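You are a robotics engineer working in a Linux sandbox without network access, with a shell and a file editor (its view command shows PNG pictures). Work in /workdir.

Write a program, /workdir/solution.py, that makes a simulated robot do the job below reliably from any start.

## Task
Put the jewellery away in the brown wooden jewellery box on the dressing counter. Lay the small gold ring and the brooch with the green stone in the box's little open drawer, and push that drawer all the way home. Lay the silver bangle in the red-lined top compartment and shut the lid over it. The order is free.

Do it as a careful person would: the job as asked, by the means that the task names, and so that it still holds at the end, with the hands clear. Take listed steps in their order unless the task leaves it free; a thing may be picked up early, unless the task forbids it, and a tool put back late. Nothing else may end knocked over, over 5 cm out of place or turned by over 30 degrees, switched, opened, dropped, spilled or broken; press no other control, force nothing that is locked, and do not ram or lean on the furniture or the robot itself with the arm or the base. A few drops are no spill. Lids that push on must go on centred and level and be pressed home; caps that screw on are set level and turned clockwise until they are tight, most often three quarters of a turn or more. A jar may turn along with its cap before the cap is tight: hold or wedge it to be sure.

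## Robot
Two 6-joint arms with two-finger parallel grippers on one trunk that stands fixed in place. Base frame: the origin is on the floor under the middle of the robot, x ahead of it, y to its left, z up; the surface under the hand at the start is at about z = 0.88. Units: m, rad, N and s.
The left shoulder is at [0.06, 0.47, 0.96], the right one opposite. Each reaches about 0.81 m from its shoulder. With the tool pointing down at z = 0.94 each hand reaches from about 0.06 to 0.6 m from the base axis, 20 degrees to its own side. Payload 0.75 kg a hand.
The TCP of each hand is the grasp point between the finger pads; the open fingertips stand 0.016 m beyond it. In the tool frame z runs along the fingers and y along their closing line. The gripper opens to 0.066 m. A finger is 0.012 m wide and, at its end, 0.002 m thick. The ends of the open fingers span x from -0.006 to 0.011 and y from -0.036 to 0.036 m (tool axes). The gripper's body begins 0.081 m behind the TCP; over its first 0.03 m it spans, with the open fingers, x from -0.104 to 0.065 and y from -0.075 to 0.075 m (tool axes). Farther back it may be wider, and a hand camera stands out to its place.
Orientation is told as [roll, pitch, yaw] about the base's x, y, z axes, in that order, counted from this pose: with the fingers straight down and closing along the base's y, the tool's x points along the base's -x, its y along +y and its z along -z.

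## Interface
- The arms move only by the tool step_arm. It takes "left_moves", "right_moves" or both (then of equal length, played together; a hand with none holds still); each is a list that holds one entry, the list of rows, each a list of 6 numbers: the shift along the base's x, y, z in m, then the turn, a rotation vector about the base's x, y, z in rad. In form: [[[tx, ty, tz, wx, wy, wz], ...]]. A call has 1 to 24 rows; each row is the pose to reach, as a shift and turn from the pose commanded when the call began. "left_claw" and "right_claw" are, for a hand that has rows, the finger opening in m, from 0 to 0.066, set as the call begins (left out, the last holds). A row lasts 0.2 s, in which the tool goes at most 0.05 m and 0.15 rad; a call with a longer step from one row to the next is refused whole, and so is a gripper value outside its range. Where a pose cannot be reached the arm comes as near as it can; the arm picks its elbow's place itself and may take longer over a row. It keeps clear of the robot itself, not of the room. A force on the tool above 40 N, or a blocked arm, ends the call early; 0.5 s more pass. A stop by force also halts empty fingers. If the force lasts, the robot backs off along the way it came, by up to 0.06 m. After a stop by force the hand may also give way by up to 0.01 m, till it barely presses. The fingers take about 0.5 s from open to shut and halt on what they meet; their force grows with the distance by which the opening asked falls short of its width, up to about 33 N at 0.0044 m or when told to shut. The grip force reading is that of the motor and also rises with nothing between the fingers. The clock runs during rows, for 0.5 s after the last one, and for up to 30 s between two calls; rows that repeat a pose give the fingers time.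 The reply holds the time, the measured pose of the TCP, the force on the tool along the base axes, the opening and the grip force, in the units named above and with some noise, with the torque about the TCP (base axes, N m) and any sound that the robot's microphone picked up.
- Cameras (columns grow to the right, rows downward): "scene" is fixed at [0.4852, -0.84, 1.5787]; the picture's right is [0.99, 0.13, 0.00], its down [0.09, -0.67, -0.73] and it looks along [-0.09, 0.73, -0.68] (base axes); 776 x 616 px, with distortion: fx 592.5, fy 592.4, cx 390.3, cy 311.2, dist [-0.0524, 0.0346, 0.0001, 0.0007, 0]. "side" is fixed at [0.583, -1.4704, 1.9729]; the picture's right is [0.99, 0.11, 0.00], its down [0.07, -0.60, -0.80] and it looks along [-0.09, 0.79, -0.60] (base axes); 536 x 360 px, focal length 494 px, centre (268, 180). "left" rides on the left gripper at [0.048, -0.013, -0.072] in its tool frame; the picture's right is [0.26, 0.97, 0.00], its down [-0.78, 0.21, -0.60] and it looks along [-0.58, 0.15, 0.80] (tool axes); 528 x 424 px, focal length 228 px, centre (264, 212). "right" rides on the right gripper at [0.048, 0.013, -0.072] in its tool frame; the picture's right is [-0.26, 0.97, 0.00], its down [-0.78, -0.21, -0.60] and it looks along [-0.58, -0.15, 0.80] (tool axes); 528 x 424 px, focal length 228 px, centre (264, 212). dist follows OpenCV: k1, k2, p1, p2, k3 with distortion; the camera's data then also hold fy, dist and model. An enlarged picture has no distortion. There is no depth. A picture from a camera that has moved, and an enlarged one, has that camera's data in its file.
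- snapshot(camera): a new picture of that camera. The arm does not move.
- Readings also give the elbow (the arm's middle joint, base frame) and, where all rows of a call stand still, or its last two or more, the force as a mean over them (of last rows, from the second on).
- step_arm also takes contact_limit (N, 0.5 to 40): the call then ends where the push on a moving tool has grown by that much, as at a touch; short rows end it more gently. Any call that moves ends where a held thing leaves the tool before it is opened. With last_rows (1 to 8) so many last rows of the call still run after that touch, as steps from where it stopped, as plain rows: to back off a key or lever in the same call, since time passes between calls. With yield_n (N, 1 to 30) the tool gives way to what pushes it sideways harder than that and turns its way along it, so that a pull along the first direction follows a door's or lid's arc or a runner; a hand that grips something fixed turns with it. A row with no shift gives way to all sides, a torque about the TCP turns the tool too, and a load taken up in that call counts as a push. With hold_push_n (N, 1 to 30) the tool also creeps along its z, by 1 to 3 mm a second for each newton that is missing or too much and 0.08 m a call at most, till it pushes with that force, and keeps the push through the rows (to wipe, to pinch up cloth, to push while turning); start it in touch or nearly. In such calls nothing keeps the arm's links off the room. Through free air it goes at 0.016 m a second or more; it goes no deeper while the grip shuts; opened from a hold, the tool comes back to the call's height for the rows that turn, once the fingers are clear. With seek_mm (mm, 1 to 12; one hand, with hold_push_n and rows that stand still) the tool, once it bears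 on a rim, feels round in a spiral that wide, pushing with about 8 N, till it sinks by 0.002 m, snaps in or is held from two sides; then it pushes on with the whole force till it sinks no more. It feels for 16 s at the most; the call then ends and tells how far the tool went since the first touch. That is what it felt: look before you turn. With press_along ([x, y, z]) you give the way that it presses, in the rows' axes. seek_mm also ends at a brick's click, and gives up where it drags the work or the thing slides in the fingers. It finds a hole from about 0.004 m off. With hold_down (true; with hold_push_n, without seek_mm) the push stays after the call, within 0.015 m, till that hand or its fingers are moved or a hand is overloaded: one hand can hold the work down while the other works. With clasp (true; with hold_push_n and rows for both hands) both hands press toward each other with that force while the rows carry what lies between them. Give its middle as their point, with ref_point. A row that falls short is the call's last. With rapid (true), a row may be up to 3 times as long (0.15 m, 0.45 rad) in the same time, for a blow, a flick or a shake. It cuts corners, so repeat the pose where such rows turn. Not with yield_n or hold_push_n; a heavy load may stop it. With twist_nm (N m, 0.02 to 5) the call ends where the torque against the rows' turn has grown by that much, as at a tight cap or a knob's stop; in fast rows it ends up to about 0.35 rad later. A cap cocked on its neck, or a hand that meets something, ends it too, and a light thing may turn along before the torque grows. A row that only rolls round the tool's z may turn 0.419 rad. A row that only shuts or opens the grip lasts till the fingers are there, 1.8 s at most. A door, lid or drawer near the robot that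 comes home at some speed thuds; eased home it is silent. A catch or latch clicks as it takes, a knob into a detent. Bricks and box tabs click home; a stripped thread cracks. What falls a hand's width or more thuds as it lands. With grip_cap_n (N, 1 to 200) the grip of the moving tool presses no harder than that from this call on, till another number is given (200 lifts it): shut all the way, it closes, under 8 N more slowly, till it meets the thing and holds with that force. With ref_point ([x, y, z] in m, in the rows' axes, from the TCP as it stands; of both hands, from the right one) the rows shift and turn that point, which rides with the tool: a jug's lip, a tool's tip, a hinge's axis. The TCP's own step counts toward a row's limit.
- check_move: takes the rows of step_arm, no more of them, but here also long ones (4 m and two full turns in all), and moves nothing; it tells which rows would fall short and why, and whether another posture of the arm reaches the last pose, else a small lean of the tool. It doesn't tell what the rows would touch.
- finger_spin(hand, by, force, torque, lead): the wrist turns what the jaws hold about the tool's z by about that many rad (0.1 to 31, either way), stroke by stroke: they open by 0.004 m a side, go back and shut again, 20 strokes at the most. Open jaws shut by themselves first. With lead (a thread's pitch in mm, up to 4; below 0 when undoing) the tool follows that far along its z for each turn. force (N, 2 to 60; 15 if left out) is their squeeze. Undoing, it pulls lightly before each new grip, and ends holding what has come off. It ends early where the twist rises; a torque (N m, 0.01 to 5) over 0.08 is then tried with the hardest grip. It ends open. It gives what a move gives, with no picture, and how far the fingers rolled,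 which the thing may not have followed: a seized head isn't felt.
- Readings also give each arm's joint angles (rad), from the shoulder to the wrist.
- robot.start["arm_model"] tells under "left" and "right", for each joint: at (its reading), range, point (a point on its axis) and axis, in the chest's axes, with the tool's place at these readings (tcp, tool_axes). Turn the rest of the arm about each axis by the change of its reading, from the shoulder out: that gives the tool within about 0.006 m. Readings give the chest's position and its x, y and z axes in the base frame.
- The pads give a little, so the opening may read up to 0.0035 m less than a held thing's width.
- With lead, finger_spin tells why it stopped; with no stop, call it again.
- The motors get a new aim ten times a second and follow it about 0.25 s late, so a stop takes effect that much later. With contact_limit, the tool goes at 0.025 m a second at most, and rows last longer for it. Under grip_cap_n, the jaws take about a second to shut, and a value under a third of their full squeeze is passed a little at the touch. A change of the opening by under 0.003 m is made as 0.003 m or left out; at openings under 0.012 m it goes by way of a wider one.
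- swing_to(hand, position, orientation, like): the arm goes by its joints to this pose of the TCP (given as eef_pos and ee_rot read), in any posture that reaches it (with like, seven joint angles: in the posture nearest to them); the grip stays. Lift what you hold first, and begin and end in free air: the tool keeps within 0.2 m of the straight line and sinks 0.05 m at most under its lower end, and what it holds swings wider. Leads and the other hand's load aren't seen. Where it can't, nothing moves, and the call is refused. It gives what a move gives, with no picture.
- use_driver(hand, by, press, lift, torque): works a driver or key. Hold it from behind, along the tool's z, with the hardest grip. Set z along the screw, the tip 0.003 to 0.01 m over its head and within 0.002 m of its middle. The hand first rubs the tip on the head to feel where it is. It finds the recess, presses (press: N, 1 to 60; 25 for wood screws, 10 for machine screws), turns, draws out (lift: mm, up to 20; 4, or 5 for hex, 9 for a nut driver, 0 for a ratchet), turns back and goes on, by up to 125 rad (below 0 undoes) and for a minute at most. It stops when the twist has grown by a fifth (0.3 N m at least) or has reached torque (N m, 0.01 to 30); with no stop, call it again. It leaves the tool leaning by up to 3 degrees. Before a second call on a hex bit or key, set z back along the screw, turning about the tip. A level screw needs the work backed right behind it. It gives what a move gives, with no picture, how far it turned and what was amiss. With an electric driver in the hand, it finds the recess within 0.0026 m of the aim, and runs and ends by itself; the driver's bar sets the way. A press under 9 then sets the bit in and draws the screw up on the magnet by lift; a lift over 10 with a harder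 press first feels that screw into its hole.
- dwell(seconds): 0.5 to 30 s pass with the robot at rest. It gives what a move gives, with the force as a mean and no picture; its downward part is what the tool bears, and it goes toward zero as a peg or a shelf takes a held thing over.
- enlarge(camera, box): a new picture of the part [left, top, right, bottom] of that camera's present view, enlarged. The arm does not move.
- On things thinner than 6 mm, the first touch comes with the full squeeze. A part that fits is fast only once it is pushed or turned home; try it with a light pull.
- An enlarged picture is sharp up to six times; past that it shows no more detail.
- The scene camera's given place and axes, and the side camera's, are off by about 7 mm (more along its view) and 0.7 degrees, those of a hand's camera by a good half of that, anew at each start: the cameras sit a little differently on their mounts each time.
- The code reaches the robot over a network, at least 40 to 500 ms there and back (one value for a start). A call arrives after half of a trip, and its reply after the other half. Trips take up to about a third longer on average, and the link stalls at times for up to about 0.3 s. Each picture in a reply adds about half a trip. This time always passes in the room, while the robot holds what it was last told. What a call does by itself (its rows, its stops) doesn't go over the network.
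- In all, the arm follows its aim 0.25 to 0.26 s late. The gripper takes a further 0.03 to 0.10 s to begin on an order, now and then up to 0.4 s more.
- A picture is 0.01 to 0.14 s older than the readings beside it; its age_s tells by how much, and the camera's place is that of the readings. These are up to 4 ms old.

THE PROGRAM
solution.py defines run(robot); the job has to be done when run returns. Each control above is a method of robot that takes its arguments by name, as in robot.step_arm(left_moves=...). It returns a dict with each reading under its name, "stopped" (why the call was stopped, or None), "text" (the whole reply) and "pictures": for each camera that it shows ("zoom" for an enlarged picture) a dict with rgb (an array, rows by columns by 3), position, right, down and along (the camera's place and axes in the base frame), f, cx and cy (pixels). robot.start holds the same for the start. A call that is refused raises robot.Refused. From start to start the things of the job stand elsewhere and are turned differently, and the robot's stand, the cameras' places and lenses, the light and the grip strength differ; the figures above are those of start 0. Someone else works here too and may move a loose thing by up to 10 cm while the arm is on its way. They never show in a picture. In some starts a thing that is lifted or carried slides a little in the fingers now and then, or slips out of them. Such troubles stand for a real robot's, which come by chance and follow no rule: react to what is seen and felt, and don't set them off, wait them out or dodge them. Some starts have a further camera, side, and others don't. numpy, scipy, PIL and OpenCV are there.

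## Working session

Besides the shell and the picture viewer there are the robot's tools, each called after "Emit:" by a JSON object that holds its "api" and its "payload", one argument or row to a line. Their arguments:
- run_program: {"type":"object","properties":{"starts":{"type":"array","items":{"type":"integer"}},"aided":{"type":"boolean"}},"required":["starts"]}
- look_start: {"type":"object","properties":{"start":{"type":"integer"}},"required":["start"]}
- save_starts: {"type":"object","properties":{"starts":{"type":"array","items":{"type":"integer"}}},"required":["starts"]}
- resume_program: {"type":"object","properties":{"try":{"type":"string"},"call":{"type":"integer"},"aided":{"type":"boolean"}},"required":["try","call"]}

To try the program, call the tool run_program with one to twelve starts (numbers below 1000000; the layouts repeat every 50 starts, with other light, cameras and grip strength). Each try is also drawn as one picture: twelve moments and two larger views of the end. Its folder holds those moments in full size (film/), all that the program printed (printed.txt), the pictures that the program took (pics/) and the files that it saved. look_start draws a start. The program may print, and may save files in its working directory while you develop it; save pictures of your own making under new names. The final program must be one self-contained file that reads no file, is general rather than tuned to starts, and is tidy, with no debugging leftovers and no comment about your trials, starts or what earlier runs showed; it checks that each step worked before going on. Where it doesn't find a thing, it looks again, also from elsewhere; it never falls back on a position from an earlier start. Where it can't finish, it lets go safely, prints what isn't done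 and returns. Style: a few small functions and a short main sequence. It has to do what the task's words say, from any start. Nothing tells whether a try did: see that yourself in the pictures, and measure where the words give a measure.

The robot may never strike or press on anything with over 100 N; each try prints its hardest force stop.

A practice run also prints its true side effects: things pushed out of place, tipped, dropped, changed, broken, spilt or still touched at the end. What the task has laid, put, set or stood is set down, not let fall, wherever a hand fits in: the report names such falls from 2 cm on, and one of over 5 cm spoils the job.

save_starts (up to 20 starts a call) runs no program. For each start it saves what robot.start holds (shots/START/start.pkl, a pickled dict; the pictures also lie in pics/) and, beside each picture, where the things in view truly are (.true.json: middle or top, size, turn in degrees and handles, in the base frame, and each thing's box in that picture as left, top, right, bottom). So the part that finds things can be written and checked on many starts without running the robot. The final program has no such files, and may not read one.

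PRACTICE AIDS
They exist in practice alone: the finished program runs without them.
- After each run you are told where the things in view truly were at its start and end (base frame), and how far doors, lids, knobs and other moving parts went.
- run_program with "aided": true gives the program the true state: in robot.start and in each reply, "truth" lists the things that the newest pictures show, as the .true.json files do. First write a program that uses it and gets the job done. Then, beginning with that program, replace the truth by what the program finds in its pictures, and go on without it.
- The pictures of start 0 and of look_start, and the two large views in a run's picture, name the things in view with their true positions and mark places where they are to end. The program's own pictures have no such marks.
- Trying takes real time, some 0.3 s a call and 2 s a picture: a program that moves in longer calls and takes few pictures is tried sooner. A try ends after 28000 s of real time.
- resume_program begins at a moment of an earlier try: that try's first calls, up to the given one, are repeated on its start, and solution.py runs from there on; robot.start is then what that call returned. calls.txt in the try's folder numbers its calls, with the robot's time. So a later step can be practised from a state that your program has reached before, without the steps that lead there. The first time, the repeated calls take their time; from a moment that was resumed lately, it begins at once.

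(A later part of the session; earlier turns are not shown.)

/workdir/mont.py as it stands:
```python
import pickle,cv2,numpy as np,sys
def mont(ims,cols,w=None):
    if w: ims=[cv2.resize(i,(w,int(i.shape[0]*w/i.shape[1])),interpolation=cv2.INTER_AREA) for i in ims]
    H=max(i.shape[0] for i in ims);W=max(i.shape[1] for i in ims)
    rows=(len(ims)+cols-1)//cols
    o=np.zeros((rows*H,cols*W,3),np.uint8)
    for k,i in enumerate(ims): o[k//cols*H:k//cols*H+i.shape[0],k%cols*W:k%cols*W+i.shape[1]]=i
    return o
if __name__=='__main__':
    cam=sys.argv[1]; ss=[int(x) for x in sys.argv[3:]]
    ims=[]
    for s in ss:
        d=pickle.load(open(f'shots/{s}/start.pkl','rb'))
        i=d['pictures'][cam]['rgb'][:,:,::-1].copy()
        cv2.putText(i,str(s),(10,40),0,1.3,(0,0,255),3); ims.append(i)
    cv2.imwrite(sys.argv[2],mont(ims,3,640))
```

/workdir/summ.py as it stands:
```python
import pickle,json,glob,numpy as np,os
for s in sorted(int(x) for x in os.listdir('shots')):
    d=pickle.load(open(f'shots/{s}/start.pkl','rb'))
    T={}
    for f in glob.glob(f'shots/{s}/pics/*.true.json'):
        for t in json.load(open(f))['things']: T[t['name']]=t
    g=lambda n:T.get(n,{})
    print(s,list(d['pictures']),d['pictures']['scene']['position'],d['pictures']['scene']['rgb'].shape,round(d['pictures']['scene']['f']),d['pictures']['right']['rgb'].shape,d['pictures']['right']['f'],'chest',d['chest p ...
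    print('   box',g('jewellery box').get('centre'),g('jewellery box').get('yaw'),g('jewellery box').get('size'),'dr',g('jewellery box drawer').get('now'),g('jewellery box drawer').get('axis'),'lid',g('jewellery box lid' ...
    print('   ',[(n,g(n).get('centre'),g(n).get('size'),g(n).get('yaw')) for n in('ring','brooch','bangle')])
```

Emit:
{"api": "run_program", "payload": {
  "starts": [0],
  "aided": true
}}

```text
start 0: the program ran to its end; ended at 7 s after 11 calls; force stops 0; side effects: none; picture: runs/003_start0/film.png
truly, at the start (base frame, m): ring middle [0.575, -0.395, 0.887], turned 180.0 degrees; jewel box drawer top [0.35, -0.015, 0.891], turned -46.0 degrees; brooch middle [0.552, -0.357, 0.887], turned -160.0 degrees; jewellery box drawer middle [0.35, -0.015, 0.895], slid to 0.06 (shut 0.0, open 0.06); bangle middle [0.56, -0.46, 0.888], turned 180.0 degrees; jewel box top [0.396, 0.03, 0.919], turned -46.0 degrees; jewellery box lid middle [0.43, 0.063, 1.0], turned to 85.0 degrees (shut 0.0, open 85.0); gel brush middle [0.522, -0.18, 0.888], turned -178.0 degrees; heated roller middle [0.57, 0.46, 0.91], turned 180.0 degrees; jewellery box middle [0.396, 0.03, 0.914], turned -46.0 degrees; nail tip card middle [0.568, -0.14, 0.885], turned -90.0 degrees; nail gel pot middle [0.59, -0.235, 0.891], turned 180.0 degrees; heated roller set switch middle [0.624, 0.451, 0.9], slid to -0.0 (shut 0.0, open 0.012); straightener arm middle [0.635, 0.59, 0.926], turned to -0.0 degrees (shut 0.0, open 8.0); heated roller middle [0.673, 0.467, 0.95], turned 180.0 degrees; heated roller middle [0.673, 0.415, 0.95], turned 180.0 degrees
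truly, at the end (base frame, m): ring middle [0.575, -0.395, 0.887], turned 180.0 degrees; jewel box drawer top [0.35, -0.015, 0.891], turned -46.0 degrees; brooch middle [0.552, -0.357, 0.887], turned -160.0 degrees; jewellery box drawer middle [0.35, -0.015, 0.895], slid to 0.06 (shut 0.0, open 0.06); bangle middle [0.56, -0.46, 0.888], turned 180.0 degrees; jewel box top [0.396, 0.03, 0.919], turned -46.0 degrees; jewellery box lid middle [0.43, 0.063, 1.0], turned to 85.0 degrees (shut 0.0, open 85.0); trinket dish middle [0.56, -0.415, 0.887], turned -90.0 degrees; ultrasonic start button middle [0.633, -0.435, 0.918], slid to -0.0 (shut 0.0, open 0.003); ultrasonic cleaner lid middle [0.705, -0.415, 0.993], turned to -0.0 degrees (shut 0.0, open 105.0); ultrasonic cleaner middle [0.7, -0.415, 0.935], turned -90.0 degrees; nail gel pot middle [0.59, -0.235, 0.891], turned 180.0 degrees; gel brush middle [0.522, -0.18, 0.888], turned -178.0 degrees; nail lamp button middle [0.69, -0.22, 0.969], slid to -0.0 (shut 0.0, open 0.003); rinse bowl middle [0.568, -0.645, 0.91], turned 180.0 degrees; nail tip card middle [0.568, -0.14, 0.885], turned -90.0 degrees
truly, parts that move: jewellery box drawer slides from 0 (shut) to 60 (open) mm: 60 at the start, 60 to 60 on the way, 60 at the end; jewellery box lid turns from 0 (shut) to 85 (open) degrees: 85 at the start, 85 to 85 on the way, 85 at the end; heated roller set switch slides from 0 (shut) to 12 (open) mm: -0 at the start, -0 to -0 on the way, -0 at the end; straightener arm turns from 0 (shut) to 8 (open) degrees: -0 at the start, -0 to -0 on the way, -0 at the end; ultrasonic start button slides from 0 (shut) to 3 (open) mm: -0 at the start, -0 to -0 on the way, -0 at the end; ultrasonic cleaner lid turns from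 0 (shut) to 105 (open) degrees: -0 at the start, -0 to -0 on the way, -0 at the end; nail lamp button slides from 0 (shut) to 3 (open) mm: -0 at the start, -0 to -0 on the way, -0 at the end

clock: 4.5
left_eef_pos: [0.3003, 0.4704, 1.158]
left_ee_rot: [0.0, 0.009, -0.002]
left_contact_force: [-0.5, 0.6, -1.5]
left_mean force: [-1.1, 0.99, -1.99]
left_torque: [-0.07, -0.24, -0.04]
left_gripper_width: 0.066
left_finger_force: 0.1
left_joint angles: [-0.002, -0.335, 0.0, 1.585, 0.0, 1.902, -0.003]
left_elbow: [0.0179, 0.4701, 1.2631]
right_eef_pos: [0.5225, -0.3937, 1.0083]
right_ee_rot: [0.002, 0.017, 0.0]
right_contact_force: [-18.6, -3.2, -3.8]
right_mean force: [-18.74, -2.26, -5.51]
right_torque: [-0.16, 0.17, -0.04]
right_gripper_width: 0.066
right_finger_force: 0.0
right_joint angles: [0.161, 0.401, 0.0, 1.185, 0.005, 1.573, 0.161]
right_elbow: [0.2298, -0.4421, 1.213]
chest position: [-0.0, 0.0, 0.96]
chest axes: [[1.0, 0.0, 0.0], [0.0, 1.0, 0.0], [0.0, 0.0, 1.0]]
taken dict_keys(['right'])
{'position': array([ 0.4749, -0.3816,  1.0821]), 'right': array([ 2.571e-01,  9.664e-01, -7.000e-04]), 'down': array([ 0.7853, -0.2086,  0.5829]), 'along': array([ 0.5632, -0.1504, -0.8126]), 'f': 456.8, 'cx': 264.0, 'cy': 304.0, 'age_s': 0.114, 'rgb': (424, 528, 3)}
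right hand would fall short: row 1 (row 1: the arm is stretched; short by 0.22 m and 0.0 rad; no clear posture reaches the last pose from here) dict_keys(['stopped', 'text', 'right hand would fall short', 'truth', 'pictures'])
clock: 6.4
left_eef_pos: [0.3003, 0.4704, 1.158]
left_ee_rot: [0.0, 0.009, -0.002]
left_contact_force: [-0.9, 0.6, -0.9]
left_mean force: [-1.2, 0.53, -1.54]
left_torque: [-0.08, -0.24, -0.04]
left_gripper_width: 0.066
left_finger_force: 0.1
left_joint angles: [-0.002, -0.335, 0.0, 1.585, 0.0, 1.902, -0.003]
left_elbow: [0.0179, 0.4701, 1.2631]
right_eef_pos: [0.5232, -0.3936, 1.009]
right_ee_rot: [0.003, 0.014, -0.002]
right_contact_force: [-13.8, -2.4, -4.6]
right_mean force: [-18.99, -2.78, -6.3]
right_torque: [0.06, -0.18, 0.02]
right_gripper_width: 0.0
right_finger_force: 25.0
right_joint angles: [0.161, 0.403, 0.0, 1.18, 0.005, 1.573, 0.161]
right_elbow: [0.2299, -0.4421, 1.212]
right joints allow a turn about the tool's z of: [2.793, -3.142]
chest position: [-0.0, 0.0, 0.96]
chest axes: [[1.0, 0.0, 0.0], [0.0, 1.0, 0.0], [0.0, 0.0, 1.0]]
zoom 1.024641752243042 2.54 times; it has an f, cx and cy of its own {'position': array([ 0.4852, -0.84  ,  1.5787]), 'right': array([0.992 , 0.1264, 0.    ]), 'down': array([ 0.086 , -0.6747, -0.7331]), 'along': array([-0.0926,  0.7272, -0.6801]), 'f': 1503.9, 'cx': 160.1, 'cy': 128.4, 'age_s': 0.106, 'rgb': (616, 776, 3)}
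```

```bash
cd /workdir; ls -R runs/003_start0 | head -50; head -c 2500 runs/003_start0/printed.txt; cat runs/003_start0/calls.txt
```

```text
runs/003_start0:
calls.txt
film
film.png
log.pkl
pics
printed.txt
solution.py

runs/003_start0/film:
00_0s.png
01_0s.png
02_0s.png
03_6s.png
04_6s.png
05_6s.png
06_6s.png
07_6s.png
08_6s.png
09_7s.png
10_7s.png
11_7s.png

runs/003_start0/pics:
000_left.json
000_left.png
000_right.json
000_right.png
000_scene.json
000_scene.png
000_side.json
000_side.png
001_zoom.json
001_zoom.png
002_zoom.json
002_zoom.png
003_zoom.json
003_zoom.png
006_right.json
006_right.png
007_zoom.json
007_zoom.png
011_right.json
011_right.png
012_zoom.json
012_zoom.png
/workdir/runs/003_start0
dict_keys(['ring', 'jewel box drawer', 'brooch', 'jewellery box drawer', 'bangle', 'jewel box', 'jewellery box lid', 'gel brush', 'heated roller', 'jewellery box', 'nail tip card', 'nail gel pot', 'heated roller set switch', 'straightener arm'])
zoom 0.993858814239502 3.83 times; it has an f, cx and cy of its own {'position': array([ 0.4852, -0.84  ,  1.5787]), 'right': array([0.992 , 0.1264, 0.    ]), 'down': array([ 0.086 , -0.6747, -0.7331]), 'along': array([-0.0926,  0.7272, -0.6801]), 'f': 2269.4, 'cx': 381.6, 'cy': 566.4, 'age_s': 0.1, 'rgb': (616, 776, 3)}
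zoom 0.9349861145019531 3.98 times; it has an f, cx and cy of its own {'position': array([ 0.4852, -0.84  ,  1.5787]), 'right': array([0.992 , 0.1264, 0.    ]), 'down': array([ 0.086 , -0.6747, -0.7331]), 'along': array([-0.0926,  0.7272, -0.6801]), 'f': 2356.7, 'cx': -4.8, 'cy': -369.7, 'age_s': 0.097, 'rgb': (616, 776, 3)}
zoom 1.1392734050750732 3.44 times; it has an f, cx and cy of its own {'position': array([ 0.4852, -0.84  ,  1.5787]), 'right': array([0.992 , 0.1264, 0.    ]), 'down': array([ 0.086 , -0.6747, -0.7331]), 'along': array([-0.0926,  0.7272, -0.6801]), 'f': 2038.5, 'cx': 748.2, 'cy': 785.0, 'age_s': 0.104, 'rgb': (616, 776, 3)}
6.883012056350708 clock: 3.0
left_eef_pos: [0.3003, 0.4704, 1.158]
left_ee_rot: [0.0, 0.009, -0.002]
left_contact_force: [-1.6, 0.6, -3.5]
left_torque: [-0.11, -0.24, -0.07]
left_gripper_width: 0.066
left_finger_force: 0.1
left_joint angles: [-0.002, -0.335, 0.0, 1.585, 0.0, 1.901, -0.003]
left_elbow: [0.0179, 0.4701, 1.2631]
right_eef_pos: [0.521, -0.3933, 1.0084]
right_ee_rot: [0.002, 0.019, 0.0]
right_contact_force: [-17.7, -2.7, -5.6]
right_torque: [-0.13, 0.28, -0.03]
right_gripper_width: 0.066
right_finger_force: 0.2
right_joint angles: [0.162, 0.398, 0.0, 1.19, 0.005, 1.573, 0.162]
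right_elbow: [0.229, -0.4419, 1.2128]
right joints allow a turn about the tool's z of: [2.793, -3.142]
chest position: [-0.0, 0.0, 0.96]
chest axes: [[1.0, 0.0, 0.0], [0.0, 1.0, 0.0], [0.0, 0.0, 1.0]] dict_keys([]) dict_keys(['stopped', 'text', 'clock', 'left_eef_pos', 'left_ee_rot', 'left_contact_force', 'left_torque', 'left_gripper_width', 'left_finger_force', 'left_joint angles', 'left_elbow', 'right_eef_pos', 'right_ee_rot', 'right_contact_force', 'right_torque', 'right_gripper_width', 'right_finger_force', 'right_joint angles', 'right_elbow', "right joints allow a turn about the tool's z of", 'chest position', 'chest axes', 'truth', 'pictures1 0.1 s enlarge
2 0.2 s enlarge
3 0.3 s enlarge
4 3.0 s step_arm
5 4.5 s dwell
6 4.6 s snapshot
7 4.7 s enlarge
8 4.8 s check_move
9 6.4 s step_arm
10 6.4 s snapshot
11 6.5 s enlarge
```

```bash
cd /workdir; cat > m.py <<'E'
import sys,cv2
from mont import mont
# m.py out cols width files...
ims=[cv2.imread(f) for f in sys.argv[4:]]
w=int(sys.argv[3])
cv2.imwrite(sys.argv[1],mont(ims,int(sys.argv[2]),w or None))
E
p=runs/003_start0/pics; python3 m.py v/a.png 2 0 $p/001_zoom.png $p/002_zoom.png $p/003_zoom.png $p/012_zoom.png;  python3 m.py v/b.png 3 0 $p/006_right.png $p/007_zoom.png $p/011_right.png
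```

```text
(no output)
```

View /workdir/v/a.png

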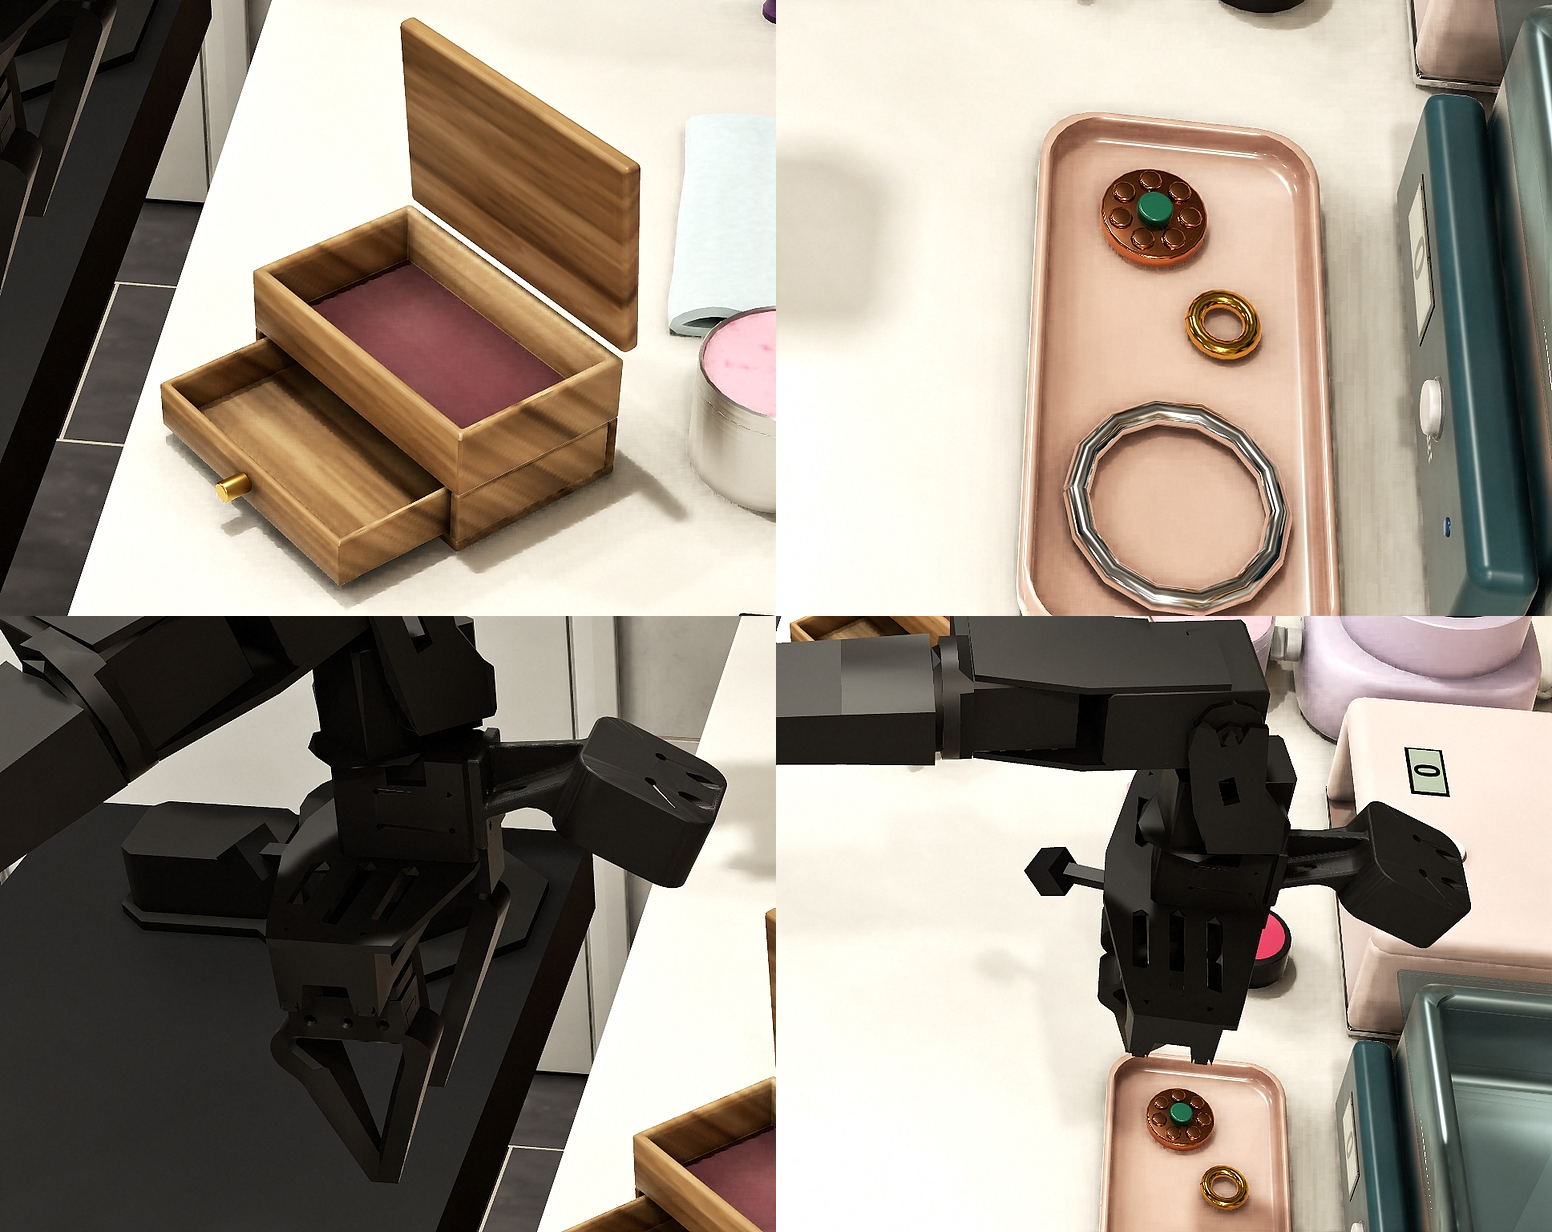

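View /workdir/v/b.png

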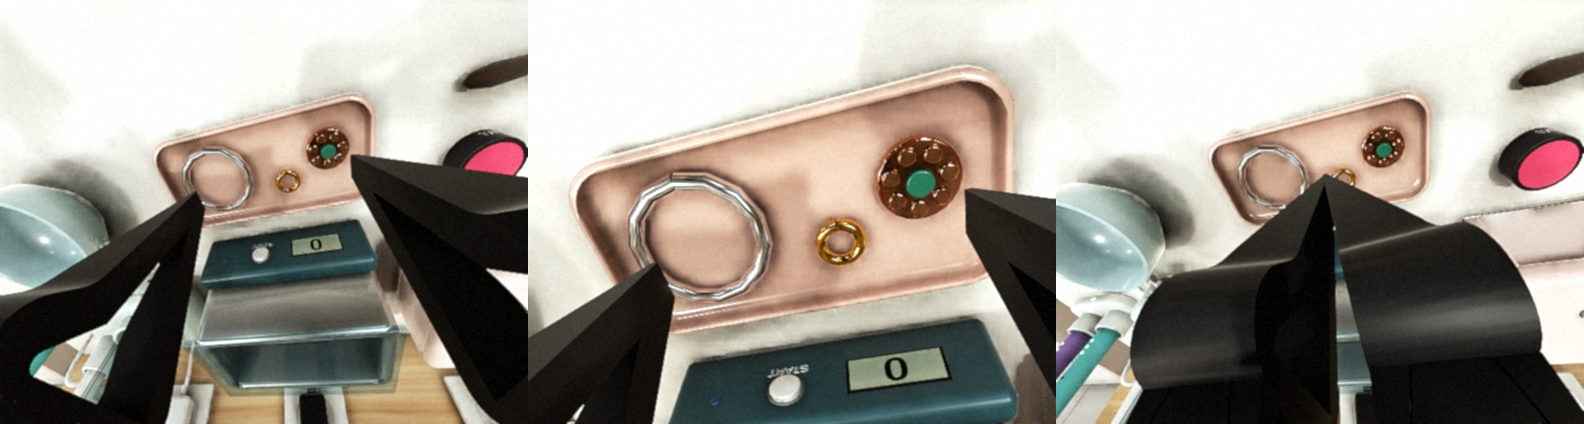

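```bash
cd /workdir
cat > xlib.py <<'E'
import numpy as np, pickle, time
from scipy.spatial.transform import Rotation as Rot
R0=np.diag([-1.,1,-1])
SH={'left':np.array([.06,.47,.96]),'right':np.array([.06,-.47,.96])}
def rv(v): return Rot.from_rotvec(v).as_matrix()
def rz(a): return rv([0,0,a])
def logr(R): return Rot.from_matrix(R).as_rotvec()
def azim(h,p): return np.arctan2(p[1]-SH[h][1],p[0]-SH[h][0])
def orient(h,p,out,side,spin): return rz(azim(h,p))@rv([side,-out,0])@rz(spin)@R0
def split(h,p,R):
    L=rz(-azim(h,p))@R@R0
    z=L[:,2]; ax=np.cross([0,0,1],z); n=np.linalg.norm(ax)
    t=ax/max(n,1e-9)*np.arctan2(n,z[2])
    M=rv(-t)@L
    return np.array([-t[1],t[0],np.arctan2(M[1,0],M[0,0])])
def pose(o,h): return np.array(o[h+'_eef_pos']),Rot.from_euler('xyz',o[h+'_ee_rot']).as_matrix()@R0
def proj(c,P):
    d=np.array(P)-c['position']
    return np.stack([c['cx']+c['f']*(d@c['right'])/(d@c['along']),c['cy']+c['f']*(d@c['down'])/(d@c['along'])],-1)
class Arm:
    def __init__(s,robot,h,log):
        s.r=robot;s.h=h;s.o=robot.start;s.p,s.R=pose(s.o,h);s.log=log
    def rows(s,poses,**kw):
        for i in range(0,len(poses),24):
            ch=poses[i:i+24]
            rows=[[*map(float,p-s.p),*map(float,logr(R@s.R.T))] for p,R in ch]
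            t=time.time()
            s.o=s.r.step_arm(**{s.h+'_moves':[rows]},**kw)
            s.p,s.R=ch[-1]
            s.log.append(('move',s.h,s.p.copy(),s.R.copy(),s.o,time.time()-t,len(ch)))
            if s.o['stopped']:
                print('STOPPED',s.o['stopped']); s.p,s.R=pose(s.o,s.h); break
        return s.o
    def go(s,p,R=None,step=.04,hold=0,**kw):
        p=np.array(p,float);R=s.R if R is None else R
        a=split(s.h,s.p,s.R);b=split(s.h,p,R)
        n=int(np.ceil(max(np.linalg.norm(p-s.p)/step,(np.linalg.norm(b-a)+abs(azim(s.h,p)-azim(s.h,s.p)))/.13,1)))
        ps=[]
        for k in range(1,n+1):
            q=s.p+(p-s.p)*k/n; ps.append((q,orient(s.h,q,*(a+(b-a)*k/n))))
        return s.rows(ps+[ps[-1]]*hold,**kw)
    def claw(s,w,**kw): return s.rows([(s.p,s.R)],**{s.h+'_claw':w},**kw)
    def snap(s,box=None,tag=''):
        o=s.r.snapshot(camera=s.h) if box is None else s.r.enlarge(camera=s.h,box=box)
        c=list(o['pictures'].values())[0]
        s.log.append(('pic',s.h,s.p.copy(),s.R.copy(),s.o,c,tag)); return c
def zoom(robot,log,cam,P,r,tag=''):
    u,v=proj(robot.start['pictures'][cam],P)
    o=robot.enlarge(camera=cam,box=[int(u-r),int(v-r*.8),int(u+r),int(v+r*.8)])
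    log.append(('zoom',cam,o['pictures']['zoom'],tag))
E
cat > solution.py <<'E'
import sys; sys.path.insert(0,'/workdir')
from xlib import *
def run(robot):
    log=[]
    T={t['name']:t for t in robot.start['truth']}
    b=np.array(T['jewel box']['top']); ax=np.array(T['jewellery box drawer']['axis'])
    log.append(('truth',T,robot.start))
    A={h:Arm(robot,h,log) for h in SH}
    for h,a in A.items():
        p=SH[h]+[.25,0,.22]; a.go(p,orient(h,p,0,0,0))
    c=robot.start['pictures']['scene']
    zoom(robot,log,'scene',b+ax*.02+[0,0,.02],.15*c['f']/np.linalg.norm(b-c['position']),'box')
    zoom(robot,log,'scene',np.array(T['ring']['centre'])+[-.015,-.02,0],.14*c['f']/np.linalg.norm(T['ring']['centre']-c['position']),'tray')
    rng=np.random.default_rng(1)
    for h,a in A.items():
        d=b-SH[h]; d[2]=0; dist=np.linalg.norm(d); d/=dist
        if dist>.62: continue
        for k,(spin,out,back,z) in enumerate([(0,0,.12,1.12),(0,.1,.14,1.10),(0,.1,.17,1.12),(0,.0,.11,1.11),(1.2,.3,.06,1.12),(2.6,.6,.04,1.12),(2.6,.7,.02,1.10),(-1.2,.3,.06,1.12),(-2.6,.6,.04,1.12)]):
            p=b-d*back; p[2]=z
            a.go(p,orient(h,p,out,0,spin),hold=2); a.snap(tag='box')
        p=SH[h]+[.25,0,.22]; a.go(p,orient(h,p,0,0,0))
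    pickle.dump(log,open('log.pkl','wb'))
E
```

```text
(no output)
```

Emit:
{"api": "run_program", "payload": {
  "starts": [0,11,8],
  "aided": true
}}

```text
start 0: the program crashed; ended at 5 s after 5 calls; force stops 0; side effects: none; picture: runs/004_start0/film.png
truly, at the start (base frame, m): ring middle [0.575, -0.395, 0.887], turned 180.0 degrees; jewel box drawer top [0.35, -0.015, 0.891], turned -46.0 degrees; brooch middle [0.552, -0.357, 0.887], turned -160.0 degrees; jewellery box drawer middle [0.35, -0.015, 0.895], slid to 0.06 (shut 0.0, open 0.06); bangle middle [0.56, -0.46, 0.888], turned 180.0 degrees; jewel box top [0.396, 0.03, 0.919], turned -46.0 degrees; jewellery box lid middle [0.43, 0.063, 1.0], turned to 85.0 degrees (shut 0.0, open 85.0); gel brush middle [0.522, -0.18, 0.888], turned -178.0 degrees; heated roller middle [0.57, 0.46, 0.91], turned 180.0 degrees; jewellery box middle [0.396, 0.03, 0.914], turned -46.0 degrees; nail tip card middle [0.568, -0.14, 0.885], turned -90.0 degrees; nail gel pot middle [0.59, -0.235, 0.891], turned 180.0 degrees; heated roller set switch middle [0.624, 0.451, 0.9], slid to -0.0 (shut 0.0, open 0.012); straightener arm middle [0.635, 0.59, 0.926], turned to -0.0 degrees (shut 0.0, open 8.0); heated roller middle [0.673, 0.467, 0.95], turned 180.0 degrees; heated roller middle [0.673, 0.415, 0.95], turned 180.0 degrees
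truly, at the end (base frame, m): ring middle [0.575, -0.395, 0.887], turned 180.0 degrees; jewel box drawer top [0.35, -0.015, 0.891], turned -46.0 degrees; brooch middle [0.552, -0.357, 0.887], turned -160.0 degrees; jewellery box drawer middle [0.35, -0.015, 0.895], slid to 0.06 (shut 0.0, open 0.06); bangle middle [0.56, -0.46, 0.888], turned 180.0 degrees; jewel box top [0.396, 0.03, 0.919], turned -46.0 degrees; jewellery box lid middle [0.43, 0.063, 1.0], turned to 85.0 degrees (shut 0.0, open 85.0); heated roller middle [0.57, 0.46, 0.91], turned 180.0 degrees; trinket dish middle [0.56, -0.415, 0.887], turned -90.0 degrees; rinse bowl middle [0.568, -0.645, 0.91], turned 180.0 degrees; ultrasonic start button middle [0.633, -0.435, 0.918], slid to -0.0 (shut 0.0, open 0.003); heated roller set switch middle [0.624, 0.451, 0.9], slid to -0.0 (shut 0.0, open 0.012); straightener arm middle [0.635, 0.59, 0.926], turned to -0.0 degrees (shut 0.0, open 8.0); heated roller middle [0.673, 0.467, 0.95], turned 180.0 degrees; heated roller middle [0.673, 0.415, 0.95], turned 180.0 degrees; ultrasonic cleaner lid middle [0.705, -0.415, 0.993], turned to -0.0 degrees (shut 0.0, open 105.0)
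truly, parts that move: jewellery box drawer slides from 0 (shut) to 60 (open) mm: 60 at the start, 60 to 60 on the way, 60 at the end; jewellery box lid turns from 0 (shut) to 85 (open) degrees: 85 at the start, 85 to 85 on the way, 85 at the end; heated roller set switch slides from 0 (shut) to 12 (open) mm: -0 at the start, -0 to -0 on the way, -0 at the end; straightener arm turns from 0 (shut) to 8 (open) degrees: -0 at the start, -0 to -0 on the way, -0 at the end; ultrasonic start button slides from 0 (shut) to 3 (open) mm: -0 at the start, -0 to -0 on the way, -0 at the end; ultrasonic cleaner lid turns from 0 (shut) to 105 (open) degrees: -0 at the start, -0 to -0 on the way, -0 at the end
Traceback (most recent call last):
  File "solution.py", line 20, in run
    a.go(p,orient(h,p,out,0,spin),hold=2); a.snap(tag='box')
    ~~~~^^^^^^^^^^^^^^^^^^^^^^^^^^^^^^^^^
  File "/workdir/xlib.py", line 41, in go
    return s.rows(ps+[ps[-1]]*hold,**kw)
           ~~~~~~^^^^^^^^^^^^^^^^^^^^^^^
  File "/workdir/xlib.py", line 28, in rows
    s.o=s.r.step_arm(**{s.h+'_moves':[rows]},**kw)
        ~~~~~~~~~~~~^^^^^^^^^^^^^^^^^^^^^^^^^^^^^^
Refused: row 1 steps farther than a row can; nothing moved

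start 11: the program ran to its end; ended at 74 s after 46 calls; force stops 0; side effects: none; picture: runs/004_start11/film.png
truly, at the start (base frame, m): ring middle [0.525, -0.345, 0.887], turned 180.0 degrees; jewel box drawer top [0.387, 0.079, 0.891], turned 135.0 degrees; brooch middle [0.502, -0.307, 0.887], turned -160.0 degrees; jewellery box drawer middle [0.388, 0.079, 0.895], slid to 0.06 (shut 0.0, open 0.06); bangle middle [0.51, -0.41, 0.888], turned 180.0 degrees; jewel box top [0.342, 0.034, 0.919], turned 135.0 degrees; jewellery box lid middle [0.308, 0.0, 1.0], turned to 85.0 degrees (shut 0.0, open 85.0); jewellery box middle [0.342, 0.034, 0.914], turned 135.0 degrees; gel brush middle [0.472, -0.13, 0.888], turned -178.0 degrees; wax pot middle [0.515, 0.08, 0.908], turned -90.0 degrees; nail gel pot middle [0.54, -0.185, 0.891], turned 180.0 degrees; nail tip card middle [0.518, -0.09, 0.885], turned -90.0 degrees; trinket dish middle [0.51, -0.365, 0.887], turned -90.0 degrees; wax warmer dial middle [0.572, 0.08, 0.91], turned to 0.0 degrees (shut 0.0, open 120.0); nail lamp button middle [0.64, -0.17, 0.969], slid to -0.0 (shut 0.0, open 0.003); face cloth middle [0.515, 0.27, 0.886], its own corners [[0.562, 0.371, 0.883], [0.56, 0.369, 0.889], [0.553, 0.173, 0.889], [0.558, 0.172, 0.883]], 54% lying open
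truly, at the end (base frame, m): ring middle [0.525, -0.345, 0.887], turned 180.0 degrees; jewel box drawer top [0.387, 0.079, 0.891], turned 135.0 degrees; brooch middle [0.502, -0.307, 0.887], turned -160.0 degrees; jewellery box drawer middle [0.388, 0.079, 0.895], slid to 0.06 (shut 0.0, open 0.06); bangle middle [0.51, -0.41, 0.888], turned 180.0 degrees; jewel box top [0.342, 0.034, 0.919], turned 135.0 degrees; jewellery box lid middle [0.308, 0.0, 1.0], turned to 85.0 degrees (shut 0.0, open 85.0); heated roller middle [0.52, 0.51, 0.91], turned 180.0 degrees; rinse bowl middle [0.518, -0.595, 0.91], turned 180.0 degrees; trinket dish middle [0.51, -0.365, 0.887], turned -90.0 degrees; ultrasonic start button middle [0.583, -0.385, 0.918], slid to -0.0 (shut 0.0, open 0.003); toothpaste pump pump middle [0.515, -0.777, 1.027], slid to -0.0 (shut 0.0, open 0.012); heated roller set lid middle [0.65, 0.465, 0.968], turned to -0.0 degrees (shut 0.0, open 95.0); ultrasonic cleaner lid middle [0.655, -0.365, 0.993], turned to -0.0 degrees (shut 0.0, open 105.0); straightener arm middle [0.585, 0.64, 0.926], turned to -0.0 degrees (shut 0.0, open 8.0); face cloth middle [0.515, 0.27, 0.886], its own corners [[0.562, 0.371, 0.883], [0.56, 0.369, 0.889], [0.553, 0.173, 0.889], [0.558, 0.172, 0.883]], 54% lying open
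truly, parts that move: jewellery box drawer slides from 0 (shut) to 60 (open) mm: 60 at the start, 60 to 60 on the way, 60 at the end; jewellery box lid turns from 0 (shut) to 85 (open) degrees: 85 at the start, 85 to 85 on the way, 85 at the end; wax warmer dial turns from 0 (shut) to 120 (open) degrees: 0 at the start, 0 to 0 on the way, 0 at the end; nail lamp button slides from 0 (shut) to 3 (open) mm: -0 at the start, -0 to -0 on the way, -0 at the end; heated roller set lid turns from 0 (shut) to 95 (open) degrees: -0 at the start, -0 to -0 on the way, -0 at the end; ultrasonic start button slides from 0 (shut) to 3 (open) mm: -0 at the start, -0 to -0 on the way, -0 at the end; toothpaste pump pump slides from 0 (shut) to 12 (open) mm: -0 at the start, -0 to -0 on the way, -0 at the end; ultrasonic cleaner lid turns from 0 (shut) to 105 (open) degrees: -0 at the start, -0 to -0 on the way, -0 at the end

start 8: the program ran to its end; ended at 73 s after 46 calls; force stops 0; side effects: none; picture: runs/004_start8/film.png
truly, at the start (base frame, m): ring middle [0.525, -0.345, 0.887], turned 180.0 degrees; jewel box drawer top [0.229, 0.055, 0.891], turned -100.0 degrees; brooch middle [0.502, -0.307, 0.887], turned -160.0 degrees; jewellery box drawer middle [0.228, 0.056, 0.895], slid to 0.06 (shut 0.0, open 0.06); bangle middle [0.51, -0.41, 0.888], turned 180.0 degrees; jewel box top [0.292, 0.044, 0.919], turned -100.0 degrees; jewellery box lid middle [0.339, 0.035, 1.0], turned to 85.0 degrees (shut 0.0, open 85.0); gel brush middle [0.472, -0.13, 0.888], turned -178.0 degrees; heated roller middle [0.52, 0.51, 0.91], turned 180.0 degrees; jewellery box middle [0.292, 0.044, 0.914], turned -100.0 degrees; nail gel pot middle [0.54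, -0.185, 0.891], turned 180.0 degrees; nail tip card middle [0.518, -0.09, 0.885], turned -90.0 degrees; heated roller set switch middle [0.574, 0.501, 0.9], slid to -0.0 (shut 0.0, open 0.012); nail lamp button middle [0.64, -0.17, 0.969], slid to -0.0 (shut 0.0, open 0.003); trinket dish middle [0.51, -0.365, 0.887], turned -90.0 degrees; heated roller middle [0.623, 0.465, 0.95], turned 180.0 degrees
truly, at the end (base frame, m): ring middle [0.525, -0.345, 0.887], turned 180.0 degrees; jewel box drawer top [0.229, 0.055, 0.891], turned -100.0 degrees; brooch middle [0.502, -0.307, 0.887], turned -160.0 degrees; jewellery box drawer middle [0.228, 0.056, 0.895], slid to 0.06 (shut 0.0, open 0.06); bangle middle [0.51, -0.41, 0.888], turned 180.0 degrees; jewel box top [0.292, 0.044, 0.919], turned -100.0 degrees; jewellery box lid middle [0.339, 0.035, 1.0], turned to 85.0 degrees (shut 0.0, open 85.0); heated roller middle [0.52, 0.51, 0.91], turned 180.0 degrees; rinse bowl middle [0.518, -0.595, 0.91], turned 180.0 degrees; trinket dish middle [0.51, -0.365, 0.887], turned -90.0 degrees; heated roller set switch middle [0.574, 0.501, 0.9], slid to -0.0 (shut 0.0, open 0.012); heated roller middle [0.623, 0.465, 0.95], turned 180.0 degrees; ultrasonic start button middle [0.583, -0.385, 0.918], slid to -0.0 (shut 0.0, open 0.003); heated roller middle [0.623, 0.517, 0.95], turned 180.0 degrees; heated roller middle [0.623, 0.413, 0.95], turned 180.0 degrees; heated roller set lid middle [0.65, 0.465, 0.968], turned to -0.0 degrees (shut 0.0, open 95.0)
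truly, parts that move: jewellery box drawer slides from 0 (shut) to 60 (open) mm: 60 at the start, 60 to 60 on the way, 60 at the end; jewellery box lid turns from 0 (shut) to 85 (open) degrees: 85 at the start, 85 to 85 on the way, 85 at the end; heated roller set switch slides from 0 (shut) to 12 (open) mm: -0 at the start, -0 to -0 on the way, -0 at the end; nail lamp button slides from 0 (shut) to 3 (open) mm: -0 at the start, -0 to -0 on the way, -0 at the end; ultrasonic start button slides from 0 (shut) to 3 (open) mm: -0 at the start, -0 to -0 on the way, -0 at the end; toothpaste pump pump slides from 0 (shut) to 12 (open) mm: -0 at the start, -0 to -0 on the way, -0 at the end; wax warmer dial turns from 0 (shut) to 120 (open) degrees: 0 at the start, 0 to 0 on the way, 0 at the end; ultrasonic cleaner lid turns from 0 (shut) to 105 (open) degrees: -0 at the start, -0 to -0 on the way, -0 at the end
```

```bash
cd /workdir; ls runs; cat runs/*/printed.txt | grep STOP
```

```text
003_start0
004_start0
004_start11
004_start8
```

```bash
cd /workdir; python3 - <<'E'
import pickle,cv2,numpy as np
from mont import mont
from xlib import *
log=pickle.load(open('runs/004_start11/log.pkl','rb'))
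ims=[e[5]['rgb'][:,:,::-1] for e in log if e[0]=='pic']
cv2.imwrite('v/a.png',mont([ims[i] for i in (0,1,4,5,6,7,9,13,14)],3))
np.set_printoptions(precision=1,suppress=True,linewidth=150)
for e in log:
    if e[0]=='move':
        p,R=pose(e[4],e[1]); print(e[1],e[6],round(e[5],1),(p-e[2])*1e3,np.degrees(logr(R@e[3].T)),e[4][e[1]+'_contact_force'],e[4][e[1]+'_joint angles'])
E
```

```text
left 17 9.9 [1.8 1.6 1. ] [-1.2  0.9  0. ] [-3.1, -1.1, -11.4] [-0.023, -0.267, 0.0, 1.442, 0.021, 1.983, -0.016]
right 14 10.2 [ 2.1  0.5 -2.3] [ 0.8  0.8 -0. ] [-1.5, 1.1, -10.1] [-0.009, -0.271, 0.0, 1.457, 0.014, 1.97, -0.003]
left 11 8.2 [-1.7  3.4  3. ] [-0.4  1.   0.2] [-9.9, 15.2, -13.2] [0.986, 0.157, 0.0, 1.159, 0.019, 1.829, -0.003]
left 3 3.9 [ 0.  -0.2 -4.1] [ 0.8  1.7 -0.1] [9.4, -15.6, 9.3] [0.988, 0.026, 0.0, 1.422, 0.017, 1.621, -0.009]
left 3 3.4 [ 1.1 -2.6 -2. ] [ 0.2  1.3 -0.2] [8.2, -13.4, 7.5] [0.988, -0.066, 0.0, 1.456, 0.017, 1.667, -0.009]
left 4 3.6 [-1.3  4.   2.8] [-0.6  0.9 -0.1] [-9.4, 15.9, -12.7] [0.984, 0.183, 0.0, 1.157, 0.019, 1.801, -0.01]
left 12 7.7 [ 1.5 -1.4 -8.2] [0.9 0.4 0.1] [8.6, -11.7, 5.9] [0.997, 0.176, 0.0, 1.197, -0.002, 1.485, 1.199]
left 14 7.1 [ 1.3 -1.6 -8.9] [2.6 0.5 0.5] [10.8, -16.2, 8.2] [1.005, 0.058, 0.0, 1.431, -0.024, 1.094, 2.615]
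left 3 3.6 [ 0.3  0.4 -4.9] [2.  0.3 1. ] [8.6, -12.7, 6.5] [1.007, 0.054, 0.0, 1.532, -0.038, 0.888, 2.637]
left 24 12.6 [-2.9  3.   1.8] [-0.1  1.5 -0.2] [-10.9, 13.8, -12.2] [0.988, 0.124, 0.0, 1.265, 0.024, 1.386, -0.45]
left 8 5.5 [-1.8  3.3  2.4] [ 0.7  1.7 -0.1] [-5.8, 7.6, -5.6] [0.988, 0.171, 0.0, 1.168, 0.019, 1.531, -1.206]
left 14 7.7 [ 1.3 -0.4 -9. ] [3.1 1.4 0.4] [9.9, -14.3, 8.2] [1.0, 0.065, 0.0, 1.419, -0.014, 1.117, -2.592]
left 24 11.3 [ 2.   0.1 -1.2] [-0.6  1.8 -0.6] [0.3, -1.8, -8.7] [0.25, -0.305, 0.0, 1.524, 0.023, 1.848, -0.471]
left 5 3.6 [-1.9  1.3  4.8] [-1.2 -0.1 -0.6] [-11.1, -0.4, -13.5] [-0.021, -0.284, 0.0, 1.445, 0.023, 1.981, -0.024]
right 13 7.5 [ 0.1 -0.2 -1.1] [ 0.3  0.8 -0.2] [-11.3, -22.0, -16.7] [1.054, 0.429, 0.0, 0.763, 0.014, 1.951, 0.002]
right 3 4.2 [  1.4   4.5 -11. ] [-1.4  1.7 -0.2] [11.1, 19.7, 10.0] [1.056, 0.258, 0.0, 1.134, 0.014, 1.686, 0.002]
right 3 3.0 [ 2.2  6.  -8.6] [-0.8  1.3 -0.1] [9.1, 16.0, 6.7] [1.056, 0.155, 0.0, 1.203, 0.014, 1.707, 0.0]
right 4 3.8 [-0.2 -1.5 -0.2] [ 0.3  0.9 -0. ] [-12.1, -22.2, -15.9] [1.052, 0.459, 0.0, 0.747, 0.016, 1.937, -0.002]
right 12 6.5 [  1.3   2.8 -10.8] [-1.9  2.2  0.1] [10.8, 19.4, 12.9] [1.054, 0.466, 0.0, 0.759, 0.017, 1.662, -1.203]
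right 14 10.2 [  2.9   3.2 -17.4] [-3.2  1.5 -0.4] [12.1, 20.4, 9.7] [1.061, 0.288, 0.0, 1.136, -0.009, 1.178, -2.592]
right 3 3.6 [  2.1   1.4 -15.6] [-3.6  1.5 -0.5] [10.9, 17.3, 8.3] [1.065, 0.286, 0.0, 1.236, -0.017, 0.984, -2.588]
right 24 12.7 [-0.7 -1.5 -1.8] [0.2 0.3 0.6] [-11.2, -20.1, -14.3] [1.056, 0.356, 0.0, 0.946, 0.012, 1.459, 0.428]
right 8 5.9 [ 0.7 -1.  -2.2] [ 0.1 -0.5  0.2] [-3.4, -8.9, -6.2] [1.061, 0.405, 0.0, 0.838, -0.005, 1.593, 1.194]
right 14 8.9 [  2.7   3.1 -16.7] [-3.   0.7 -0.6] [11.9, 19.9, 10.4] [1.066, 0.283, 0.0, 1.147, -0.023, 1.164, 2.615]
right 24 11.4 [ 3.8  1.  -4.5] [0.3 1.1 0. ] [1.2, 0.9, -8.8] [0.3, -0.298, 0.0, 1.531, 0.012, 1.824, 0.442]
right 5 3.8 [-1.   0.5  1.8] [ 0.8 -0.2  0.1] [-10.5, 1.6, -13.4] [-0.009, -0.288, 0.0, 1.457, 0.016, 1.969, -0.005]
```

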